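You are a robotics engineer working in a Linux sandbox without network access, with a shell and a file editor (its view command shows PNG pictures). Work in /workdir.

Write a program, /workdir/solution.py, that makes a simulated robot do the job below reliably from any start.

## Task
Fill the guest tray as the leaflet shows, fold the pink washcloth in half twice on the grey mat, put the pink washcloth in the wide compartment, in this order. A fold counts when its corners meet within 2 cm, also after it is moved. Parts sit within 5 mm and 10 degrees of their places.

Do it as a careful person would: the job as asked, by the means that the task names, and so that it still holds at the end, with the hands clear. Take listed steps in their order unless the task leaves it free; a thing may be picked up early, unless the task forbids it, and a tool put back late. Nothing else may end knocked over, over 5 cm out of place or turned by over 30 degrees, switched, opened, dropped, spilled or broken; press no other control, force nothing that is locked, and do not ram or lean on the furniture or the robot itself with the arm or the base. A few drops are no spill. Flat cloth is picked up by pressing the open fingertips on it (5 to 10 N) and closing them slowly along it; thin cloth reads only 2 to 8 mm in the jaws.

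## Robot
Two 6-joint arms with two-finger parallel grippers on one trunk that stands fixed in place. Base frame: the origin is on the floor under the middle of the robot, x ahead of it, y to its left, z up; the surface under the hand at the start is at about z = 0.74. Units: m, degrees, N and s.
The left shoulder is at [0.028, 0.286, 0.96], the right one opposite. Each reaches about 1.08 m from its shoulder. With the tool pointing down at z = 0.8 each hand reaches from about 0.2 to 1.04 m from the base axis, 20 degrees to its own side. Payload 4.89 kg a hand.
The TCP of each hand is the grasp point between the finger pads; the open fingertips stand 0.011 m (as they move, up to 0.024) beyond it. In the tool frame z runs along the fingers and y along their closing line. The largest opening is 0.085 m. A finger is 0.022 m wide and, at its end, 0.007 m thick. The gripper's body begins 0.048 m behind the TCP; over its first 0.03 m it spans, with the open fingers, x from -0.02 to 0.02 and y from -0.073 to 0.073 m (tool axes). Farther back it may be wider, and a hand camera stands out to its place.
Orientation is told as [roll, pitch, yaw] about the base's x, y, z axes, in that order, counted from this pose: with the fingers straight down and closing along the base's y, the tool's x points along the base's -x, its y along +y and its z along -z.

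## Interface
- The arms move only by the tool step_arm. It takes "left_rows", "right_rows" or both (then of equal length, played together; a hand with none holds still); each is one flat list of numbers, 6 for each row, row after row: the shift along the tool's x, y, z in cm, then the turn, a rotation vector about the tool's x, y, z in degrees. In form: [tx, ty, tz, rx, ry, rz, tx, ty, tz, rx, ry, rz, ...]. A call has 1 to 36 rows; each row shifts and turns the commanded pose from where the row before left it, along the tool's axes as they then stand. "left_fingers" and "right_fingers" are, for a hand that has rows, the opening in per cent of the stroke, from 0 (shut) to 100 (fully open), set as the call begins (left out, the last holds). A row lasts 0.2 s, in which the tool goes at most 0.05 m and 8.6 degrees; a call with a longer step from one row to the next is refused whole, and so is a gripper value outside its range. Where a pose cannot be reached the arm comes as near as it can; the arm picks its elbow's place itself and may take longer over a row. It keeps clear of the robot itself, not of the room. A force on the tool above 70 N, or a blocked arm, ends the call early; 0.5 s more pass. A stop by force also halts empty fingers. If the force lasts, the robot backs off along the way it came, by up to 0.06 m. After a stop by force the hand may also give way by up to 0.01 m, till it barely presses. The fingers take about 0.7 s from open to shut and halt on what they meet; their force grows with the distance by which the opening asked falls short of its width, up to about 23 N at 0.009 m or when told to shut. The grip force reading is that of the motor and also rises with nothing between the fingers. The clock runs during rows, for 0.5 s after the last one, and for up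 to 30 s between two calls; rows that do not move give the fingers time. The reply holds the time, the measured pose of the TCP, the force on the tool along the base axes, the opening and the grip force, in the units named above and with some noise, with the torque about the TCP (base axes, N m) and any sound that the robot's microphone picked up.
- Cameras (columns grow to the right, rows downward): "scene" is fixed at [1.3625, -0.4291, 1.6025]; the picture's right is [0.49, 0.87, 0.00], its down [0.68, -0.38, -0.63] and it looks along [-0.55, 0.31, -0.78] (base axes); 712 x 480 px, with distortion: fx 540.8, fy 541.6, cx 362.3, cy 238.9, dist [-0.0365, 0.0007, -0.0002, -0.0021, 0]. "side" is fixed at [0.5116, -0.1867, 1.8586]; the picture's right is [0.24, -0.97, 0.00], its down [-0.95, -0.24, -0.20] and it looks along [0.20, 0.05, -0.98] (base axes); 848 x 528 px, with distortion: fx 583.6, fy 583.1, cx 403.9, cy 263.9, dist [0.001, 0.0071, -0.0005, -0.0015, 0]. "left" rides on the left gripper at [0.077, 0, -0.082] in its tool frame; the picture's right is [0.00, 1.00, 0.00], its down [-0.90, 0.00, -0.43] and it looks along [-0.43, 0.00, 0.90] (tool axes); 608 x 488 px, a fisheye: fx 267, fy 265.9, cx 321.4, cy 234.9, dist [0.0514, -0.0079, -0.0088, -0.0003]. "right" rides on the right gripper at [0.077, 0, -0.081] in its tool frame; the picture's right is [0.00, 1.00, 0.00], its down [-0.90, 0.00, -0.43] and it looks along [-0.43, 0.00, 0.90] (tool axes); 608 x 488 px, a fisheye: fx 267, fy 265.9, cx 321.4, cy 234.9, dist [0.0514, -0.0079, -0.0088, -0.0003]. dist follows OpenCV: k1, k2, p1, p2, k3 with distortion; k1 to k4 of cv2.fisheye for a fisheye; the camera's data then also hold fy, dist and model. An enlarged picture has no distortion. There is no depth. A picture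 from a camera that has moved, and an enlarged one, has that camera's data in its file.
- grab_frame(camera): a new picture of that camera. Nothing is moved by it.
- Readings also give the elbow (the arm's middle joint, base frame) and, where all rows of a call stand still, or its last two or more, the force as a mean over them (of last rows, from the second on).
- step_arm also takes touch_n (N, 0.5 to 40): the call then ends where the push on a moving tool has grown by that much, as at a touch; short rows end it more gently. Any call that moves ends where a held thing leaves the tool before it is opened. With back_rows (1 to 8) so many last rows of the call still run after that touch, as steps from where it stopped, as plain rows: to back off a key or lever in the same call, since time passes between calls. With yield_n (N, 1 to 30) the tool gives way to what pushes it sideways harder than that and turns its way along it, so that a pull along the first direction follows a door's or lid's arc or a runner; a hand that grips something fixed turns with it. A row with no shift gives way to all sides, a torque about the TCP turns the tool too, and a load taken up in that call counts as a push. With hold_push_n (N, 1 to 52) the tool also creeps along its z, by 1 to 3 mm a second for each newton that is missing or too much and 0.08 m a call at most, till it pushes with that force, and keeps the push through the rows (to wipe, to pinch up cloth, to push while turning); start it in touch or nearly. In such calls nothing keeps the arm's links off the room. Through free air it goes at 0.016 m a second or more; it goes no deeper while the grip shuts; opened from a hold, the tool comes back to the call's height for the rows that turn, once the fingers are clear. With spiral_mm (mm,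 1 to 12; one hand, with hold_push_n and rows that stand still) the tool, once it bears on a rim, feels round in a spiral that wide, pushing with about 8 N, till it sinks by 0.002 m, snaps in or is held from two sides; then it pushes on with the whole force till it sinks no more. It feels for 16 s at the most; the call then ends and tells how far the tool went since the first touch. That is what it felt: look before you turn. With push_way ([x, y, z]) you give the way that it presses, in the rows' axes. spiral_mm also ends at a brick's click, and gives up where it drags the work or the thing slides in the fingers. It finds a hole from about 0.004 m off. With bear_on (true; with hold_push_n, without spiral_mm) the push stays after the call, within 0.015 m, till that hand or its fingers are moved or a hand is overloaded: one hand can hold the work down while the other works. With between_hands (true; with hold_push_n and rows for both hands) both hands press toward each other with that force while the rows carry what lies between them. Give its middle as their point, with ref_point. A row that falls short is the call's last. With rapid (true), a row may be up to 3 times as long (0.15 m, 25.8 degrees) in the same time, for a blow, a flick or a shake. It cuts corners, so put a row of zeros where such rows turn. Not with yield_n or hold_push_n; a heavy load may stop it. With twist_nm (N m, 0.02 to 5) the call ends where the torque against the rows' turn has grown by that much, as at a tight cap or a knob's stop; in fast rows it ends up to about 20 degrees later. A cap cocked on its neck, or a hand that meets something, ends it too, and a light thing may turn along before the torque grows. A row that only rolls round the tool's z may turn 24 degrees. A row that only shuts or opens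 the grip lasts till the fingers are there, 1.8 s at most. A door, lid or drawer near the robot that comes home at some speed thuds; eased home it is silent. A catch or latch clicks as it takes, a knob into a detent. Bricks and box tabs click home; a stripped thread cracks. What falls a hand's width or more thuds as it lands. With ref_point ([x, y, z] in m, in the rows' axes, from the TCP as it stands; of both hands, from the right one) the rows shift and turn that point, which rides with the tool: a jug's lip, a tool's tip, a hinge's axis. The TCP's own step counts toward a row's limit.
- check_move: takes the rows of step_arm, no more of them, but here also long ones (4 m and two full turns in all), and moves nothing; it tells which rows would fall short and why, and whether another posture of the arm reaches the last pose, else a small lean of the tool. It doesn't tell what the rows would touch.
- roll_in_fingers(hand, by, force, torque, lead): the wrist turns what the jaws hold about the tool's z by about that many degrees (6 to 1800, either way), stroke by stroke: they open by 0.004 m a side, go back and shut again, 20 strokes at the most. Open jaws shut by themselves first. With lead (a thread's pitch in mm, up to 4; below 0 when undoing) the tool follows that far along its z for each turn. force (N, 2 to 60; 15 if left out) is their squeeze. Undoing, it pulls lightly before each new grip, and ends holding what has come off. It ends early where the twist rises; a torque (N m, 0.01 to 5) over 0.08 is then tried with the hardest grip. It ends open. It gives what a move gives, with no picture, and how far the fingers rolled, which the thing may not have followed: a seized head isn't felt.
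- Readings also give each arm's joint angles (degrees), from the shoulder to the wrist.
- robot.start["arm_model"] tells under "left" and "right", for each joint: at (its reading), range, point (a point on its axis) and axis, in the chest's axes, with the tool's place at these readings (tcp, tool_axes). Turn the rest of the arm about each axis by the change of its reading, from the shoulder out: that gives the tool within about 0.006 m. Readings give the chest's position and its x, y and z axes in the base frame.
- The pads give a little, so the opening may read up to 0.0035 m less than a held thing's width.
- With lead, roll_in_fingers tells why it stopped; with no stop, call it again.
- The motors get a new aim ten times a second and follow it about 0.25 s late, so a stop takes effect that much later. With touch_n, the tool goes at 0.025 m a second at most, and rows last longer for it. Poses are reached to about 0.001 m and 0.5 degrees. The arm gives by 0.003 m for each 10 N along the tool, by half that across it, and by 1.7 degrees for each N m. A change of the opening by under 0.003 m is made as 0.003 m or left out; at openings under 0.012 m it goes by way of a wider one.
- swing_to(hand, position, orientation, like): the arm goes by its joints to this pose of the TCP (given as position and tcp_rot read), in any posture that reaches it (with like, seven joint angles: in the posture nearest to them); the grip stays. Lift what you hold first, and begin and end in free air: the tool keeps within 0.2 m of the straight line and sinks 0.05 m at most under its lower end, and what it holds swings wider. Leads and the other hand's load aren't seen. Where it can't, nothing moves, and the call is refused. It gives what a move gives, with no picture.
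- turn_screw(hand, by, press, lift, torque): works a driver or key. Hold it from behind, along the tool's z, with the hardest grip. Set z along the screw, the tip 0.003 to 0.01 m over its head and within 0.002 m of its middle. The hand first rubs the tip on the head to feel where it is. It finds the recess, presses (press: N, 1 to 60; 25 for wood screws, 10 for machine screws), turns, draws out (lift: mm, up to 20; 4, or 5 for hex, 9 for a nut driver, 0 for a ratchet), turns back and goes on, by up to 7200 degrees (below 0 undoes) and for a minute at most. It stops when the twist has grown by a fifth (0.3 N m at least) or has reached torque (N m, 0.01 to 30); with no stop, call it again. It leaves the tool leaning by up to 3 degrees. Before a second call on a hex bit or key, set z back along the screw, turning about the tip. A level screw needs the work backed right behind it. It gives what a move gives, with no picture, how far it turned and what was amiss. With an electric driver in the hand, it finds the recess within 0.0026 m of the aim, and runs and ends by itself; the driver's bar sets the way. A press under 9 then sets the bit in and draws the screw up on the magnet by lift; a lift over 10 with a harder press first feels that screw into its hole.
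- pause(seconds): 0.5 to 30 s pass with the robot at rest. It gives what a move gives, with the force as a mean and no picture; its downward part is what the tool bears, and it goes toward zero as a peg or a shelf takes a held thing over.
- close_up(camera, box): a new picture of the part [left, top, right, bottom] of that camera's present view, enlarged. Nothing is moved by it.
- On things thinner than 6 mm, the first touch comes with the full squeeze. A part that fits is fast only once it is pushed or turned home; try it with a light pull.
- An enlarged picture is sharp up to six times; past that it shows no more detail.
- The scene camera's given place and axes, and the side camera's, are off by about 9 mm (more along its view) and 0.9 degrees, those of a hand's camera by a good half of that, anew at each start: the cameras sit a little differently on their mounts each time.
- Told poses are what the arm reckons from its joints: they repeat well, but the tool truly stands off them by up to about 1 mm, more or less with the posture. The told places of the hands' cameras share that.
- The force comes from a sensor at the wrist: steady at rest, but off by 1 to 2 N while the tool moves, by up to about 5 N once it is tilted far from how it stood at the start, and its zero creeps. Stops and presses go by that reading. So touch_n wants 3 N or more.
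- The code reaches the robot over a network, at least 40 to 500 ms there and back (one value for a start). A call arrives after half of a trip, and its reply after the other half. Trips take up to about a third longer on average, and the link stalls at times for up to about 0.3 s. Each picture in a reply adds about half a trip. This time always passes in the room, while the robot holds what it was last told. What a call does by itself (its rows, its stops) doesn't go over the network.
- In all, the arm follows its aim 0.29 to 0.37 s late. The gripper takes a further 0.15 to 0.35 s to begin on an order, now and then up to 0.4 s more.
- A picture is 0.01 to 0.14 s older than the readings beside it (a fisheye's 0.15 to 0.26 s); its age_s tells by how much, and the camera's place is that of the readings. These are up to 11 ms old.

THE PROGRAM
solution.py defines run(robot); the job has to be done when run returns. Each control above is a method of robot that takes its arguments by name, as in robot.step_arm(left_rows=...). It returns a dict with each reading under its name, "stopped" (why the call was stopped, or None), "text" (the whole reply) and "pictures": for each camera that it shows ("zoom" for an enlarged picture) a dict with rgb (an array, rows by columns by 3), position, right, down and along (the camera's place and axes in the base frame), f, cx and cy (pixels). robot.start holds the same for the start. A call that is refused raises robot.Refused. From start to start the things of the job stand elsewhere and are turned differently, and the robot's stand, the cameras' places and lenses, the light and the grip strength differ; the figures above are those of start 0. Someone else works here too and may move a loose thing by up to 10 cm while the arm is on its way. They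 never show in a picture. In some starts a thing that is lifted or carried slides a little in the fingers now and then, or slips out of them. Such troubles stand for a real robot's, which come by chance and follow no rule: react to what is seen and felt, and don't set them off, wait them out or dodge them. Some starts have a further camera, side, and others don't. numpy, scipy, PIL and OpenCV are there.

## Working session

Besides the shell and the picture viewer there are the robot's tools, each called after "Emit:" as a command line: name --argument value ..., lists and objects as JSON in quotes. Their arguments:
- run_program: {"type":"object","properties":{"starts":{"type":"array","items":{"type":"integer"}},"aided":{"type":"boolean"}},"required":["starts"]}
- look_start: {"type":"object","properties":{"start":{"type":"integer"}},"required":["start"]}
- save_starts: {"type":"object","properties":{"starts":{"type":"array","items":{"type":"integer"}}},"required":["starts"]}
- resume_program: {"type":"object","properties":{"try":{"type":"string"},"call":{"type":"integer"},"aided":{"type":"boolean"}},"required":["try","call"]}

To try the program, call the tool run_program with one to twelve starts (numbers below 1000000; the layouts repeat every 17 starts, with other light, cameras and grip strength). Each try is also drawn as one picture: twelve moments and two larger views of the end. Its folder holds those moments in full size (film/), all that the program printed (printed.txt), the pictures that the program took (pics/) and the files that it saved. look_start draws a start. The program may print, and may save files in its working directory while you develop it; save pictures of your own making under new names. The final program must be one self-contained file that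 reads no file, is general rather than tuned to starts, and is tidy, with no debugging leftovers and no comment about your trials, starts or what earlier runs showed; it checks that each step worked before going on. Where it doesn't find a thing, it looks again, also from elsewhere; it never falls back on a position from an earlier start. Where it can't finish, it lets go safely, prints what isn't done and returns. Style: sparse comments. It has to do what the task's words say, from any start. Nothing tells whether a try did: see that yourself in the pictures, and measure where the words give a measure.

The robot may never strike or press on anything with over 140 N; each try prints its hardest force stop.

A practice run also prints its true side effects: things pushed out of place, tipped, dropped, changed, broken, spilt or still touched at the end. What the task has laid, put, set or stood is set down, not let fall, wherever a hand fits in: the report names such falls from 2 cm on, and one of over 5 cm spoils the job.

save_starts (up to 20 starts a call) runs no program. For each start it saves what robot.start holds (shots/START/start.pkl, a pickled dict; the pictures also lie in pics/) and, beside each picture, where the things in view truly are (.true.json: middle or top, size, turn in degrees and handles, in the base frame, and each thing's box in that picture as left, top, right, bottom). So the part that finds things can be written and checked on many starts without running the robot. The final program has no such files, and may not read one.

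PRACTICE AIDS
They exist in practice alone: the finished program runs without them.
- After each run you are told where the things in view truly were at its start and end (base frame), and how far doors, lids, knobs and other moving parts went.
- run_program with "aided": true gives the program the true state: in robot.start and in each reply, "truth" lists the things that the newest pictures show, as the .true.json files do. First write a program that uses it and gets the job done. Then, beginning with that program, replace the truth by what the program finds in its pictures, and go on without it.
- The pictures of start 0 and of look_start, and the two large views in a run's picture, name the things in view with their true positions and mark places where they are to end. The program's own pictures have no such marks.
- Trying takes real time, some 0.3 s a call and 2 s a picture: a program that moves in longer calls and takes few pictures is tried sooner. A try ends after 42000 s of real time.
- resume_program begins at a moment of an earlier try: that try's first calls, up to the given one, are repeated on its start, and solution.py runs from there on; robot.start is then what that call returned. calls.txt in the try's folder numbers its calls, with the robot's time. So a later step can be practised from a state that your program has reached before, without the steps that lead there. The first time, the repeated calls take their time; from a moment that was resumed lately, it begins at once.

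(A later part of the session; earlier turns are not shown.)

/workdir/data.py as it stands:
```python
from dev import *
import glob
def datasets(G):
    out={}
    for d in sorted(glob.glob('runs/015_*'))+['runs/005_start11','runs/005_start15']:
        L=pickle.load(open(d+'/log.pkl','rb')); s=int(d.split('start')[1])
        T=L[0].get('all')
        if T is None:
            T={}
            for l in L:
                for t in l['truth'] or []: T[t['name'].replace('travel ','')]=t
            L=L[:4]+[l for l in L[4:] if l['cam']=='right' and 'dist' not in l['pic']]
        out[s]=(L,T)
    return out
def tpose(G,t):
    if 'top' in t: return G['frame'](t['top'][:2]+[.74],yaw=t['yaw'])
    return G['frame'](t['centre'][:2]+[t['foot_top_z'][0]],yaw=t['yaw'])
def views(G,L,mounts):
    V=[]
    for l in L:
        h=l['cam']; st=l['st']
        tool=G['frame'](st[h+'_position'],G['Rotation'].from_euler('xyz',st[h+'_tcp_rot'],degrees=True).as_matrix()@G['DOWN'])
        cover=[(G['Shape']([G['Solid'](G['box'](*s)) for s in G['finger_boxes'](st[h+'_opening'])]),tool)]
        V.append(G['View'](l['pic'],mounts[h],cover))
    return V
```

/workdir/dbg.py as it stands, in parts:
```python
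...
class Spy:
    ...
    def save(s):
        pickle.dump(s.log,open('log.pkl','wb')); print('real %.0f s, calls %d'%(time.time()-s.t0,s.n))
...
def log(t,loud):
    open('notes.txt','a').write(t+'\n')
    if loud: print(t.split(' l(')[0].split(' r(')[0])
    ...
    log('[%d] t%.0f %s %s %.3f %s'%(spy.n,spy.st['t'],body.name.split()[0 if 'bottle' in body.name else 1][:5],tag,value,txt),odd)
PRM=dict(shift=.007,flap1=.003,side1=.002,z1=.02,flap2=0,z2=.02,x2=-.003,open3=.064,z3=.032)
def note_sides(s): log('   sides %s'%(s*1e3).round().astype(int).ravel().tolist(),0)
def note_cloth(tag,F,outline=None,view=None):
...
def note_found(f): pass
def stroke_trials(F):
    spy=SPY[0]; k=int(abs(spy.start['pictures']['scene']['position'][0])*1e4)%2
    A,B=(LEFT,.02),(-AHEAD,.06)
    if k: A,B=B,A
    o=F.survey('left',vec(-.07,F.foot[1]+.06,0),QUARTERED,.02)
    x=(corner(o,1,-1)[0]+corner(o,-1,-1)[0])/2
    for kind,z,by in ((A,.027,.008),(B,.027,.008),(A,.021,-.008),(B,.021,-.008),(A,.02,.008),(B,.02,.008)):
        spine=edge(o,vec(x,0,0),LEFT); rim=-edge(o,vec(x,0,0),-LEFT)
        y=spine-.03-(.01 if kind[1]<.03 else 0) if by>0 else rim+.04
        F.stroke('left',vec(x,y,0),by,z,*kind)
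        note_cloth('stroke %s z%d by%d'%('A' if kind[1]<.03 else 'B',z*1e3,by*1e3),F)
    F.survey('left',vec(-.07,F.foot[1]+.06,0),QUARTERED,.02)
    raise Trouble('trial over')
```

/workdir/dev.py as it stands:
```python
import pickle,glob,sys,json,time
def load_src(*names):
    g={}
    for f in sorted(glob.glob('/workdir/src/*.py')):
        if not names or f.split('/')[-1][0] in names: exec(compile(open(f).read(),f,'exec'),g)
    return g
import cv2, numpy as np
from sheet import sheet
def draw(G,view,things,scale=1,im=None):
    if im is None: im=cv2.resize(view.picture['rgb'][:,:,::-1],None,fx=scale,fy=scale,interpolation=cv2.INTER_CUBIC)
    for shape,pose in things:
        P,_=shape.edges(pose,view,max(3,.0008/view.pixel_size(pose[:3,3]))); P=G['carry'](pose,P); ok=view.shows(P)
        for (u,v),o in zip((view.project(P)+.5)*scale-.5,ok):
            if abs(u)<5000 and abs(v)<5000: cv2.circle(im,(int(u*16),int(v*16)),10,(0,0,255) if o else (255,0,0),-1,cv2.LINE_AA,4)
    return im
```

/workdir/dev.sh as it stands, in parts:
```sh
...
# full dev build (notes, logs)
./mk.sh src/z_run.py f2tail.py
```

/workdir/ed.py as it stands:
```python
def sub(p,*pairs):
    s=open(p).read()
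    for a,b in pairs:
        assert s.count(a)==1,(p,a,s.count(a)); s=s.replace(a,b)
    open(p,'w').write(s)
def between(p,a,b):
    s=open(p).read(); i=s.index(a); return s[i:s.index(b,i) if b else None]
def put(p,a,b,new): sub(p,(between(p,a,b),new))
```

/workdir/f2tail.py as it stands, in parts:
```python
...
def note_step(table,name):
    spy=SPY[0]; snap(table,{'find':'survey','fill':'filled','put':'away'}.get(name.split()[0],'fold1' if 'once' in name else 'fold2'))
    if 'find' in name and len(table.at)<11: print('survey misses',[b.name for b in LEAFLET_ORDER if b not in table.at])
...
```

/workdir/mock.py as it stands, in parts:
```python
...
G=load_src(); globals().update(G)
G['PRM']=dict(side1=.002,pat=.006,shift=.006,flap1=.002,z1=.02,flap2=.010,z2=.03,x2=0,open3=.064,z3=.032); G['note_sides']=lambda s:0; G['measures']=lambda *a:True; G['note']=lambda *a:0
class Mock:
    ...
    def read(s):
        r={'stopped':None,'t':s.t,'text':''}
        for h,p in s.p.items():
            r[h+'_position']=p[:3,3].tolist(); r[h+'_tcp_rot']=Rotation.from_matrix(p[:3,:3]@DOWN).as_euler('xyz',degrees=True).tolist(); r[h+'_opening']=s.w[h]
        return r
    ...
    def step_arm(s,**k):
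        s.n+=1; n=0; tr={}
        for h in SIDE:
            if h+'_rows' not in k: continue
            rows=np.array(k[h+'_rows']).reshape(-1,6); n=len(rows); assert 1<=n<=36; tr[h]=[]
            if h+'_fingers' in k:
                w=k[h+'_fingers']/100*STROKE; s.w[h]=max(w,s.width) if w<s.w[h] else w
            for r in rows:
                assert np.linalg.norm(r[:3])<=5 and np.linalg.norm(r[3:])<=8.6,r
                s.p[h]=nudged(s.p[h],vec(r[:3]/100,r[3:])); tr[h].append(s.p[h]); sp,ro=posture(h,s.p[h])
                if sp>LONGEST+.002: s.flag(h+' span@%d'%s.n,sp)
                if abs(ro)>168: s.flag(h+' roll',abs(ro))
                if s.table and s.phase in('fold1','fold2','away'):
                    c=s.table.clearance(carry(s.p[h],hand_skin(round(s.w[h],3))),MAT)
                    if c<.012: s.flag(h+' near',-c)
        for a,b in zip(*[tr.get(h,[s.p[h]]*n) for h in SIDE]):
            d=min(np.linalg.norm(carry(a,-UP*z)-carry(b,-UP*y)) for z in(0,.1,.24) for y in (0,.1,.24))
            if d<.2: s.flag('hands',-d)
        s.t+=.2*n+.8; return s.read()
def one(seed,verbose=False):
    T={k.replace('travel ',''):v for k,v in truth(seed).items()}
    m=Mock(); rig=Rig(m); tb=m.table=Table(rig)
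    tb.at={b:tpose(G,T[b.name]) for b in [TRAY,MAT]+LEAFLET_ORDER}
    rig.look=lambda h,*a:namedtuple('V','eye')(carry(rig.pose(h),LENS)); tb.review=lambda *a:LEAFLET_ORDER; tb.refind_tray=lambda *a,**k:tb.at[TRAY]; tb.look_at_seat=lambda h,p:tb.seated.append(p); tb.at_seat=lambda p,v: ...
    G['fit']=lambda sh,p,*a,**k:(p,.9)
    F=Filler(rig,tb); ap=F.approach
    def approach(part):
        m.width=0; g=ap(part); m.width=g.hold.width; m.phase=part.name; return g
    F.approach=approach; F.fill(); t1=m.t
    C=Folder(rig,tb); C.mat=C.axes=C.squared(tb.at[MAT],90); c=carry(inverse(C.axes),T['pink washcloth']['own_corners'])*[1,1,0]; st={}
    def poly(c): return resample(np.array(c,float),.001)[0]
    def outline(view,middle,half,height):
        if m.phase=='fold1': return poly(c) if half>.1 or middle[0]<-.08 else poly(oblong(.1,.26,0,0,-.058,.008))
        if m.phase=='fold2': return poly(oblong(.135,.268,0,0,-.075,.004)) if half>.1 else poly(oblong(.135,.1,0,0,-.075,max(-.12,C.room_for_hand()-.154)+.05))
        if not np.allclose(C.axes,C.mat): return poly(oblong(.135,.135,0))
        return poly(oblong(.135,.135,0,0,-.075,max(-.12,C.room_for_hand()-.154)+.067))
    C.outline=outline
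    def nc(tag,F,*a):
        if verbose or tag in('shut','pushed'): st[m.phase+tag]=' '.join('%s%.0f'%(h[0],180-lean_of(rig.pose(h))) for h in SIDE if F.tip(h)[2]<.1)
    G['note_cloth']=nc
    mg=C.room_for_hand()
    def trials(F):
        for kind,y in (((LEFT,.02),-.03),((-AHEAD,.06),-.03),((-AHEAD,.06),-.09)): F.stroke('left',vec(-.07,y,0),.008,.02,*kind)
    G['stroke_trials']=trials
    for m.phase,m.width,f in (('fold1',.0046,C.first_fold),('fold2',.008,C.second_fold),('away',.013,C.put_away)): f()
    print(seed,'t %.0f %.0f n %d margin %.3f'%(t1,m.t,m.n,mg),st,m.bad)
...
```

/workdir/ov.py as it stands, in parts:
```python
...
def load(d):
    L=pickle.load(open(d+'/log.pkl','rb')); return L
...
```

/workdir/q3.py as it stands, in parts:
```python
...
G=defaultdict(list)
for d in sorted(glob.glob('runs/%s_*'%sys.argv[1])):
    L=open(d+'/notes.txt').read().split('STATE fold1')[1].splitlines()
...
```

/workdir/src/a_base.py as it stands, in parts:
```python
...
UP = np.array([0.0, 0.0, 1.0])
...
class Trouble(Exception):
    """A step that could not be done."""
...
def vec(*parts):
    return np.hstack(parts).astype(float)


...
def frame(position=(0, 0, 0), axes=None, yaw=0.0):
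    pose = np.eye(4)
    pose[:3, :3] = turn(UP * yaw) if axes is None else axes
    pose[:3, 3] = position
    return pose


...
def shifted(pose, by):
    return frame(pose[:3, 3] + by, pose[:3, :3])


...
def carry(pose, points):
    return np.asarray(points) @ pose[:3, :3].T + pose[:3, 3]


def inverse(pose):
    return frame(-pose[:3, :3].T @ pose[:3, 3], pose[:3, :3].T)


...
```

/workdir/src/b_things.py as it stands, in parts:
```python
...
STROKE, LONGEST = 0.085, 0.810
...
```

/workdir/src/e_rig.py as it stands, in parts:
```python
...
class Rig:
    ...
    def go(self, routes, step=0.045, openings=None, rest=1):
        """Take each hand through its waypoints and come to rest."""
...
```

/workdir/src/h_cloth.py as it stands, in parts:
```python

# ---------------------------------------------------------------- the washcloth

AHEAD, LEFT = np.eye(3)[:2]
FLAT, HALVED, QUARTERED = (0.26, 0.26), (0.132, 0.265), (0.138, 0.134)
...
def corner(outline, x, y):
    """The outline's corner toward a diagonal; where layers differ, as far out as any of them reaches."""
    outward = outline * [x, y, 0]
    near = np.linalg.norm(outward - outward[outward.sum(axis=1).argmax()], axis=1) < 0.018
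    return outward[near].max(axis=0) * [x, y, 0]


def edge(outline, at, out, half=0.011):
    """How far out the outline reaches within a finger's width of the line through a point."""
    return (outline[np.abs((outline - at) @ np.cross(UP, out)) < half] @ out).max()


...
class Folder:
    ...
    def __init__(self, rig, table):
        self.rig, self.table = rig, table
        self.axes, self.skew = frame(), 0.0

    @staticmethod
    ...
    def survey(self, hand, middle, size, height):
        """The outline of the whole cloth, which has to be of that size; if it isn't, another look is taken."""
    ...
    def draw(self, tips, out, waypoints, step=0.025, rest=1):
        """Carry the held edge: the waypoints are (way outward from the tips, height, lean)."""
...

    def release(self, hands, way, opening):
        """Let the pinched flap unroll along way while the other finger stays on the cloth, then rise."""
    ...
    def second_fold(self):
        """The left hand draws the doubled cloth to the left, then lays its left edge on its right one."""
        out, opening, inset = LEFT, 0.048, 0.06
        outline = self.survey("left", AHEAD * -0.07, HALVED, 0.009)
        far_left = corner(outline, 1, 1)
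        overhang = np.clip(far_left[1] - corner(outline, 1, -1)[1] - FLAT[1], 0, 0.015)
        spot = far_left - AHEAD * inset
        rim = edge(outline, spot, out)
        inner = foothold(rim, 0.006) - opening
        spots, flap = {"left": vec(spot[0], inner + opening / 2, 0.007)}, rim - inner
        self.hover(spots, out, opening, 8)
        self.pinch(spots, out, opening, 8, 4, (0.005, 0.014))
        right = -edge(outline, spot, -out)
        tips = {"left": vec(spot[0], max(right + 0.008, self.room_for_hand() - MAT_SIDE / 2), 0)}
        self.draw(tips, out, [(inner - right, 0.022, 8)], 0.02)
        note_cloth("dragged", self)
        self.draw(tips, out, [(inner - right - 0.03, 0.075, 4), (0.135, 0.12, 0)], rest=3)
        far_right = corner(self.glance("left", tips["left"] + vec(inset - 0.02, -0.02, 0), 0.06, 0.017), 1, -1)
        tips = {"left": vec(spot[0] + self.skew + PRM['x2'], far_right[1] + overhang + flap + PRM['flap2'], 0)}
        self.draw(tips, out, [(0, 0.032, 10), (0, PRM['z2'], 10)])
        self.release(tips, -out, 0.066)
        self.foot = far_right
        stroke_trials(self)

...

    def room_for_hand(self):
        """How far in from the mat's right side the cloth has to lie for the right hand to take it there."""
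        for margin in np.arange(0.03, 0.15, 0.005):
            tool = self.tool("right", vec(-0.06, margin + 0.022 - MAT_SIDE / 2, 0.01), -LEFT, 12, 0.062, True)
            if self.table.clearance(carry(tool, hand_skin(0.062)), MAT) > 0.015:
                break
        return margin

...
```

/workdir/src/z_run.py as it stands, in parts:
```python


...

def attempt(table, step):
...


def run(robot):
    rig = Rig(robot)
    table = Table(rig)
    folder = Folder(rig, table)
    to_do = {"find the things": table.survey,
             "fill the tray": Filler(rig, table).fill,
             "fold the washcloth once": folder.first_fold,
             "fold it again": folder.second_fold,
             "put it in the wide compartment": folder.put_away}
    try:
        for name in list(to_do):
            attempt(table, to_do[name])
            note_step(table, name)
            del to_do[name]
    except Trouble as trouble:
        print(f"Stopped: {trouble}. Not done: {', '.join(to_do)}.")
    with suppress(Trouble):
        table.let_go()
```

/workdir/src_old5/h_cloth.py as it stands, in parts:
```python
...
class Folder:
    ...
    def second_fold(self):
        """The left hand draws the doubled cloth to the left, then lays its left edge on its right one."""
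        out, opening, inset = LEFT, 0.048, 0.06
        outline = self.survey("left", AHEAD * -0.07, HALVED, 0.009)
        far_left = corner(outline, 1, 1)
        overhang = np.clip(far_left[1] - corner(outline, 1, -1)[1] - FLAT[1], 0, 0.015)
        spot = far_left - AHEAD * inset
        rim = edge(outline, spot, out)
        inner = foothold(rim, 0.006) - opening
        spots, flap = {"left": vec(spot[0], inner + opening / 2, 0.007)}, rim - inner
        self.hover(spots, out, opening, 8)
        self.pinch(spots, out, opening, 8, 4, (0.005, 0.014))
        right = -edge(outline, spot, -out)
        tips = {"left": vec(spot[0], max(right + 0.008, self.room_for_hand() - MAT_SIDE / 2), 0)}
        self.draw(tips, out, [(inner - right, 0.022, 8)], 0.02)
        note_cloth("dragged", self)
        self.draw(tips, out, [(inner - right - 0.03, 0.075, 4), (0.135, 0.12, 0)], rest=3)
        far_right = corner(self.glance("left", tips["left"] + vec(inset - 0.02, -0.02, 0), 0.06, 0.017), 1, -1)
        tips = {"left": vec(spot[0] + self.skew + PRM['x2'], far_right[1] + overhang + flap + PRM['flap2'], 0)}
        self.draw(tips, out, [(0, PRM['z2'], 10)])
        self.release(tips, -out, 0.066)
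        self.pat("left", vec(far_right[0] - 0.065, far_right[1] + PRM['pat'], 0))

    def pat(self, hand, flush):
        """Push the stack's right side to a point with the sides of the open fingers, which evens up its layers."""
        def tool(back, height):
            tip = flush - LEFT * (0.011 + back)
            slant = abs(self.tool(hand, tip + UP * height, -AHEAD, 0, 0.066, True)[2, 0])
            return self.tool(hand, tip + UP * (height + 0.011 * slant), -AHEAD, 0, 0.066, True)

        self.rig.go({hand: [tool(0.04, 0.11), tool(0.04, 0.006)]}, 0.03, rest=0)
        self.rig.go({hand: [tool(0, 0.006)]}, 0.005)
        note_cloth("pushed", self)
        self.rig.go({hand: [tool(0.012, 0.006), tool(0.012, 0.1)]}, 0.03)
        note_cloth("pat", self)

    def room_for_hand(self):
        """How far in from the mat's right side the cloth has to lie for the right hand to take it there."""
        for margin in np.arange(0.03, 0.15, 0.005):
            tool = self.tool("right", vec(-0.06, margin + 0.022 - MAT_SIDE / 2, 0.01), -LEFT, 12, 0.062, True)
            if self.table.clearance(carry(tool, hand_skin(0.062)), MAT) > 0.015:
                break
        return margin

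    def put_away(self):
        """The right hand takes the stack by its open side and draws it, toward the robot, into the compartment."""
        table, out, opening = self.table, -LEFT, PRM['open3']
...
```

```bash
cd /workdir && cat > q4.py <<'E'
import re,glob,sys,pickle,numpy as np
from data import *
G=load_src(); globals().update(G)
R=[]
for run in sys.argv[1:]:
  for d in sorted(glob.glob('runs/%s_*'%run)):
    L=pickle.load(open(d+'/log.pkl','rb')); gl=[l for l in L if 'outline' in l]
    for k,l in enumerate(gl):
        t=[t for t in l['truth'] if 'washcloth' in t['name']]
        if not t: continue
        c=carry(inverse(l['axes']),np.array(t[0]['own_corners']))[[2,1,0,3]]*1e3
        if np.ptp(c[:,:2],axis=0).max()>35: continue
        o=l['outline']*1e3; comp=abs(l['axes'][1,3]-gl[0]['axes'][1,3])>.05
        out=-AHEAD if comp else -LEFT; lat=np.cross(UP,out)
        sgn=np.sign((c[0]-o.mean(0))@lat); side=(o@lat*sgn).max(); mid=(o@lat).max()/2+(o@lat).min()/2
        rims=[edge(o,lat*sgn*(side-k),out,11) for k in (20,65,110)]; sp=[edge(o,lat*sgn*(side-k),-out,11) for k in (20,65,110)]
        oo=c@out
        R.append([comp,oo[2]-oo[0],oo[2]-oo[1],oo[2]]+rims+sp)
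        print(d[5:],k,'comp' if comp else 'mat ','o',(oo-oo[0])[1:].round().astype(int),'rim-L3',(np.array(rims)-oo[2]).round().astype(int),'t',(np.array(rims)+sp).round().astype(int),'L1+spine',round(oo[0]+sp[1]))
np.save('q4.npy',np.array(R,float))
E
python3 q4.py 028 029 030
```

```text
028_start46 7 mat  o [ 6  3 -1] rim-L3 [2 2 2] t [130 129 129] L1+spine 124
028_start46 8 comp o [11  5 -1] rim-L3 [6 1 3] t [138 132 134] L1+spine 125
028_start49 7 mat  o [ 5  2 -6] rim-L3 [ 2 -1  7] t [131 125 133] L1+spine 124
028_start49 8 comp o [  6  -1 -13] rim-L3 [ 9 12 20] t [137 131 133] L1+spine 120
028_start53 7 mat  o [7 8 3] rim-L3 [ 0 -1 -2] t [131 129 128] L1+spine 122
028_start53 8 comp o [10 12  4] rim-L3 [ 1 -2 -6] t [135 135 131] L1+spine 125
028_start56 7 mat  o [ 6 10  4] rim-L3 [0 2 3] t [131 131 131] L1+spine 119
028_start56 8 comp o [15 19 12] rim-L3 [2 3 3] t [140 138 136] L1+spine 116
028_start59 7 mat  o [  5   4 -10] rim-L3 [-1 -2  2] t [132 130 134] L1+spine 128
028_start59 8 comp o [  7   1 -13] rim-L3 [7 6 9] t [138 137 139] L1+spine 129
028_start63 7 mat  o [10  8  4] rim-L3 [1 4 5] t [130 132 131] L1+spine 120
028_start63 8 comp o [12  8  2] rim-L3 [ 5 -1 -3] t [137 134 133] L1+spine 127
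028_start66 7 mat  o [ 4  0 -8] rim-L3 [3 3 7] t [131 131 134] L1+spine 128
028_start66 8 comp o [  3  -2 -16] rim-L3 [ 2 13 20] t [ 67 139 139] L1+spine 128
028_start69 7 mat  o [ 4  2 -3] rim-L3 [-1  2  4] t [128 129 129] L1+spine 125
028_start69 8 comp o [11  5 -6] rim-L3 [ 7  0 -2] t [140 135 133] L1+spine 130
028_start70 7 mat  o [  8  -4 -10] rim-L3 [12  9 12] t [137 132 136] L1+spine 127
028_start70 8 comp o [ 14  -1 -10] rim-L3 [14 11  8] t [144 142 140] L1+spine 132
028_start75 7 mat  o [ 8  6 -3] rim-L3 [ 1 -2  0] t [133 128 131] L1+spine 124
028_start75 8 comp o [11  8 -4] rim-L3 [ 3 -1 -2] t [138 136 137] L1+spine 129
028_start82 7 mat  o [ 9  4 -2] rim-L3 [4 2 3] t [132 128 129] L1+spine 122
028_start82 8 comp o [14  8  1] rim-L3 [6 4 7] t [137 133 135] L1+spine 120
029_start46 7 mat  o [ 4 16  5] rim-L3 [-1 -4 -5] t [137 133 132] L1+spine 121
029_start46 8 comp o [ 8 16  2] rim-L3 [ 0 -5 -9] t [142 137 135] L1+spine 127
029_start49 7 mat  o [ 1 16  3] rim-L3 [-2 -6 -9] t [136 130 127] L1+spine 120
029_start49 8 mat  o [ 1 16  3] rim-L3 [ -4  -7 -10] t [134 130 127] L1+spine 122
029_start49 9 mat  o [ 1 16  3] rim-L3 [ -3  -7 -10] t [133 130 126] L1+spine 121
029_start53 7 mat  o [ 6  8 -1] rim-L3 [-1 -5 -7] t [132 129 127] L1+spine 126
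029_start53 8 comp o [11 10 -1] rim-L3 [ 2 -2 -5] t [136 137 137] L1+spine 129
029_start56 7 mat  o [ 5 13  4] rim-L3 [ 0 -3 -5] t [135 130 128] L1+spine 120
029_start56 8 comp o [ 8  8 -4] rim-L3 [2 2 7] t [135 134 140] L1+spine 124
029_start57 7 mat  o [ 3  6 -4] rim-L3 [-1 -5 -5] t [131 126 127] L1+spine 125
029_start57 8 comp o [  7   3 -11] rim-L3 [ 3 -2 -1] t [137 136 141] L1+spine 135
029_start59 7 mat  o [ 1 11  0] rim-L3 [-2 -4 -6] t [133 130 127] L1+spine 123
029_start59 8 mat  o [ 1 11  0] rim-L3 [-3 -5 -7] t [132 129 125] L1+spine 123
029_start59 9 comp o [ 5 10 -4] rim-L3 [ 0 -6 -4] t [138 134 138] L1+spine 130
029_start63 7 mat  o [ 5 17  6] rim-L3 [ 0 -4 -6] t [137 132 130] L1+spine 119
029_start63 8 comp o [ 7 15  0] rim-L3 [ 0 -5 -6] t [142 137 136] L1+spine 126
029_start66 7 mat  o [ 3 14  5] rim-L3 [ 0 -4 -6] t [135 130 128] L1+spine 120
029_start66 8 comp o [ 8 18  6] rim-L3 [1 1 3] t [141 139 136] L1+spine 120
029_start69 7 mat  o [-1  4 -9] rim-L3 [-1 -5 -6] t [132 127 124] L1+spine 128
029_start69 8 mat  o [-1  4 -9] rim-L3 [-2 -5 -6] t [131 127 123] L1+spine 128
029_start69 9 mat  o [-1  4 -9] rim-L3 [-2 -5 -7] t [132 127 122] L1+spine 128
029_start70 7 mat  o [ 4  5 -3] rim-L3 [ 0 -2 -2] t [131 127 126] L1+spine 124
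029_start70 8 comp o [ 5  3 -7] rim-L3 [ 1 -5  0] t [130 129 136] L1+spine 131
029_start74 7 mat  o [ 4 15  5] rim-L3 [ 4  1 -3] t [138 137 133] L1+spine 121
029_start74 8 mat  o [ 4 15  5] rim-L3 [ 0 -2 -6] t [136 136 132] L1+spine 123
029_start74 9 mat  o [ 4 15  5] rim-L3 [ 2  0 -3] t [136 136 132] L1+spine 121
029_start77 7 mat  o [ 2 17  6] rim-L3 [ 1 -3 -6] t [137 133 129] L1+spine 119
029_start77 8 comp o [ 6 16  1] rim-L3 [  0  -5 -11] t [142 139 135] L1+spine 128
030_start49 7 mat  o [ 2  6 -5] rim-L3 [-2 -8 -3] t [132 125 131] L1+spine 127
030_start49 8 mat  o [  3   7 -14] rim-L3 [-2 -7 -3] t [137 133 137] L1+spine 133
030_start57 7 mat  o [ 6 17  8] rim-L3 [-2 -6 -6] t [135 130 130] L1+spine 119
030_start57 8 mat  o [ 7 12 -2] rim-L3 [-1 -4 -6] t [136 132 129] L1+spine 124
030_start83 7 mat  o [ 4  8 -3] rim-L3 [-1 -4 -1] t [133 129 131] L1+spine 125
030_start83 8 mat  o [  6  10 -11] rim-L3 [-1 -4 -2] t [138 134 134] L1+spine 128
030_start84 7 mat  o [12 20 11] rim-L3 [ -3  -7 -12] t [135 132 127] L1+spine 119
030_start84 8 mat  o [12 16 -1] rim-L3 [ -2  -7 -10] t [138 135 132] L1+spine 126
030_start85 7 mat  o [ 5 23 11] rim-L3 [-1 -5 -7] t [139 133 132] L1+spine 115
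030_start85 8 mat  o [ 5 16  3] rim-L3 [-1 -5 -9] t [136 133 128] L1+spine 122
030_start86 7 mat  o [ 7 12  5] rim-L3 [-1 -4 -6] t [133 129 127] L1+spine 121
030_start86 8 mat  o [ 9 12  2] rim-L3 [-2 -6 -5] t [134 130 131] L1+spine 124
030_start88 7 mat  o [ 7 18 10] rim-L3 [-1 -4 -6] t [135 130 128] L1+spine 116
030_start88 8 mat  o [ 7 14  0] rim-L3 [-1 -5 -6] t [136 133 132] L1+spine 124
030_start89 7 mat  o [ 5 11  0] rim-L3 [-1 -6 -8] t [134 128 126] L1+spine 123
030_start89 8 mat  o [ 6  8 -5] rim-L3 [-2 -6 -5] t [133 128 128] L1+spine 126
030_start90 7 mat  o [ 8 11  1] rim-L3 [ 0 -3 -3] t [133 128 126] L1+spine 120
030_start90 8 mat  o [11 11 -2] rim-L3 [ 0 -3 -3] t [134 131 129] L1+spine 123
030_start92 7 mat  o [ 8 11  4] rim-L3 [-1 -6 -5] t [132 128 129] L1+spine 123
030_start92 8 mat  o [ 9  8 -7] rim-L3 [-1 -5 -3] t [134 132 134] L1+spine 129
030_start94 7 mat  o [ 4 14  2] rim-L3 [ -1  -7 -10] t [136 130 127] L1+spine 123
030_start94 8 mat  o [ 6 12 -5] rim-L3 [-1 -6 -7] t [136 134 133] L1+spine 128
030_start95 7 mat  o [ 8 17 10] rim-L3 [-1 -5 -9] t [134 131 127] L1+spine 119
030_start95 8 mat  o [ 9 14  2] rim-L3 [-1 -6 -9] t [136 133 130] L1+spine 125
```

```bash
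cd /workdir
python3 - <<'E'
from ed import *
p='src/h_cloth.py'
put(p,"        self.draw(tips, out, [(0, 0.032, 10), (0, PRM['z2'], 10)])","    def room_for_hand(self):",'''        self.draw(tips, out, [(0, PRM['z2'], 10)])
        self.release(tips, -out, 0.066)
        self.bottom_corner = far_right

    def even_up(self):
        """Stroke the top half along till its free corner stands just beyond the bottom one; moving draws it back."""
        for _ in range(5):
            outline = self.survey("left", self.bottom_corner + vec(-0.06, 0.06, 0), QUARTERED, 0.02)
            off = self.bottom_corner[1] - PRM['proud'] - corner(outline, 1, -1)[1]
            if abs(off) < 0.0023:
                return
            self.stroke("left", self.bottom_corner + vec(-0.062, 0.09 if off > 0 else 0.04, 0.021),
                        LEFT * np.sign(off) * min(0.003 + 1.5 * abs(off), 0.012))
        if abs(off) > 0.01:
            raise Trouble("the washcloth's corners do not meet")

    def stroke(self, hand, start, slide):
        tool = self.tool(hand, start, LEFT, 0, 0.02, True)
        tool = shifted(tool, UP * 0.011 * abs(tool[2, 0]))
        self.rig.go({hand: [shifted(tool, UP * 0.07), shifted(tool, UP * 0.025)]}, openings={hand: 0.02}, rest=0)
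        self.rig.go({hand: [tool]}, 0.008)
        tool = shifted(tool, self.axes[:3, :3] @ slide)
        self.rig.go({hand: [tool]}, 0.003)
        self.rig.go({hand: [shifted(tool, UP * 0.07)]}, 0.02)
        note_cloth("stroke", self)

''')
sub(p,('        self.axes, self.skew = frame(), 0.0\n','        self.axes, self.skew, self.bottom_corner = frame(), 0.0, None\n'))
sub('src/z_run.py',('''             "put it in''','''             "even up its corners": folder.even_up,
             "put it in'''))
s=open('dbg.py').read(); s=s[:s.index('def stroke_trials')]; s=s.replace("flap2=0,z2=.02","flap2=.007,proud=.0035,z2=.03"); open('dbg.py','w').write(s)
s=open('f2tail.py').read(); s=s.replace("'put':'away'}","'put':'away','even':'even'}"); open('f2tail.py','w').write(s)
s=open('mock.py').read(); s=s.replace("side1=.002,","side1=.002,proud=.0035,").replace("('away',.013,C.put_away)","('even',0,C.even_up),('away',.013,C.put_away)").replace("in('fold1','fold2','away')","in('fold1','fold2','even','away')"); open('mock.py','w').write(s)
E
./dev.sh; python3 mock.py "[2,6,12,15]"; cat cl.py
```

```text
2 t 254 421 n 189 margin 0.030 {'fold1shut': 'l4 r4', 'fold2shut': 'l8', 'awayshut': 'r12'} {'away right near': -0.008}
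6 t 256 423 n 189 margin 0.035 {'fold1shut': 'l4 r4', 'fold2shut': 'l8', 'awayshut': 'r12'} {'away right near': -0.008}
12 t 244 410 n 189 margin 0.030 {'fold1shut': 'l4 r4', 'fold2shut': 'l8', 'awayshut': 'r13'} {'away right near': -0.008}
15 t 285 454 n 204 margin 0.030 {'fold1shut': 'l4 r6', 'fold2shut': 'l8', 'awayshut': 'r21'} {'away right near': -0.008}
# cl.py prefix : cloth offsets (outward, lateral) of L2,L3,L4 against L1 at each stage
import sys,glob,re,numpy as np
for d in sorted(glob.glob('runs/'+sys.argv[1]+'*')):
    try: T=open(d+'/notes.txt').read().split('\n')
    except: continue
    out=[]; n=0; var=''
    for l in T:
        if l.startswith('VARIANT'): var=l[8:]
        m=re.match(r'\[\d+\] t\d+ (shut|down|away|pat) ',l)
        if not m: continue
        c=np.array([[int(x) for x in g] for g in re.findall(r'[ ]\((-?\d+) (-?\d+) (-?\d+)\)',l)][:4])
        w=re.findall(r'w([\d.]+)',l)
        if m[1]=='shut': sh='z%d w%s'%(c[2,2],w[0] if w else '')
        if m[1]=='down': dn='z%d'%c[2,2]
        if m[1] in('away','pat'):
            n+=m[1]=='away'; r=c-c[2]; sp=np.linalg.norm(c[:,None,:2]-c[None,:,:2],axis=2).max()
            if n==1: out.append('f1 s%d/%d x%d/%d'%(-r[1,1],c[3,1]-c[0,1],r[1,0],c[0,0]-c[3,0]))
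            else:
                o,la=(-r[:,1],r[:,0]) if n==2 else (-r[:,0],-r[:,1])
                out.append('%s[%s %s] o%d,%d,%d l%d,%d,%d =%d'%(var.replace('0.0','').replace(' ',''),sh if n>2 else '',dn if n>2 else '',o[1],o[0],o[3],la[1],la[0],la[3],sp))
    if out: print(d[5:],' | '.join(out[:int(sys.argv[2]) if len(sys.argv)>2 else 9]))
```

```bash
cd /workdir && sed -i "s/(shut|down|away|pat)/(shut|down|away|stroke)/; s/in('away','pat')/in('away','stroke')/" cl.py && python3 - <<'E'
s=open('/workdir/cl.py').read()
s=s.replace("out.append('%s[%s %s] o%d","out.append('%s%s%s o%d").replace("sh if n>2 else '',dn if n>2 else ''","'END ' if n>2 else '',sh if n>2 else ''")
open('/workdir/cl.py','w').write(s)
E
python3 cl.py 029 | head -3
```

```text
029_start46 f1 s6/8 x-2/-2 |  o6,19,10 l1,-1,-1 =19 | END z17 w13.1 o8,16,2 l-1,-3,2 =16
029_start49 f1 s4/6 x-5/0 |  o3,20,7 l-3,-5,-9 =20
029_start53 f1 s7/10 x-2/3 |  o7,9,0 l0,-4,-10 =12 | END z20 w14.1 o12,11,0 l-4,-9,-9 =14
```

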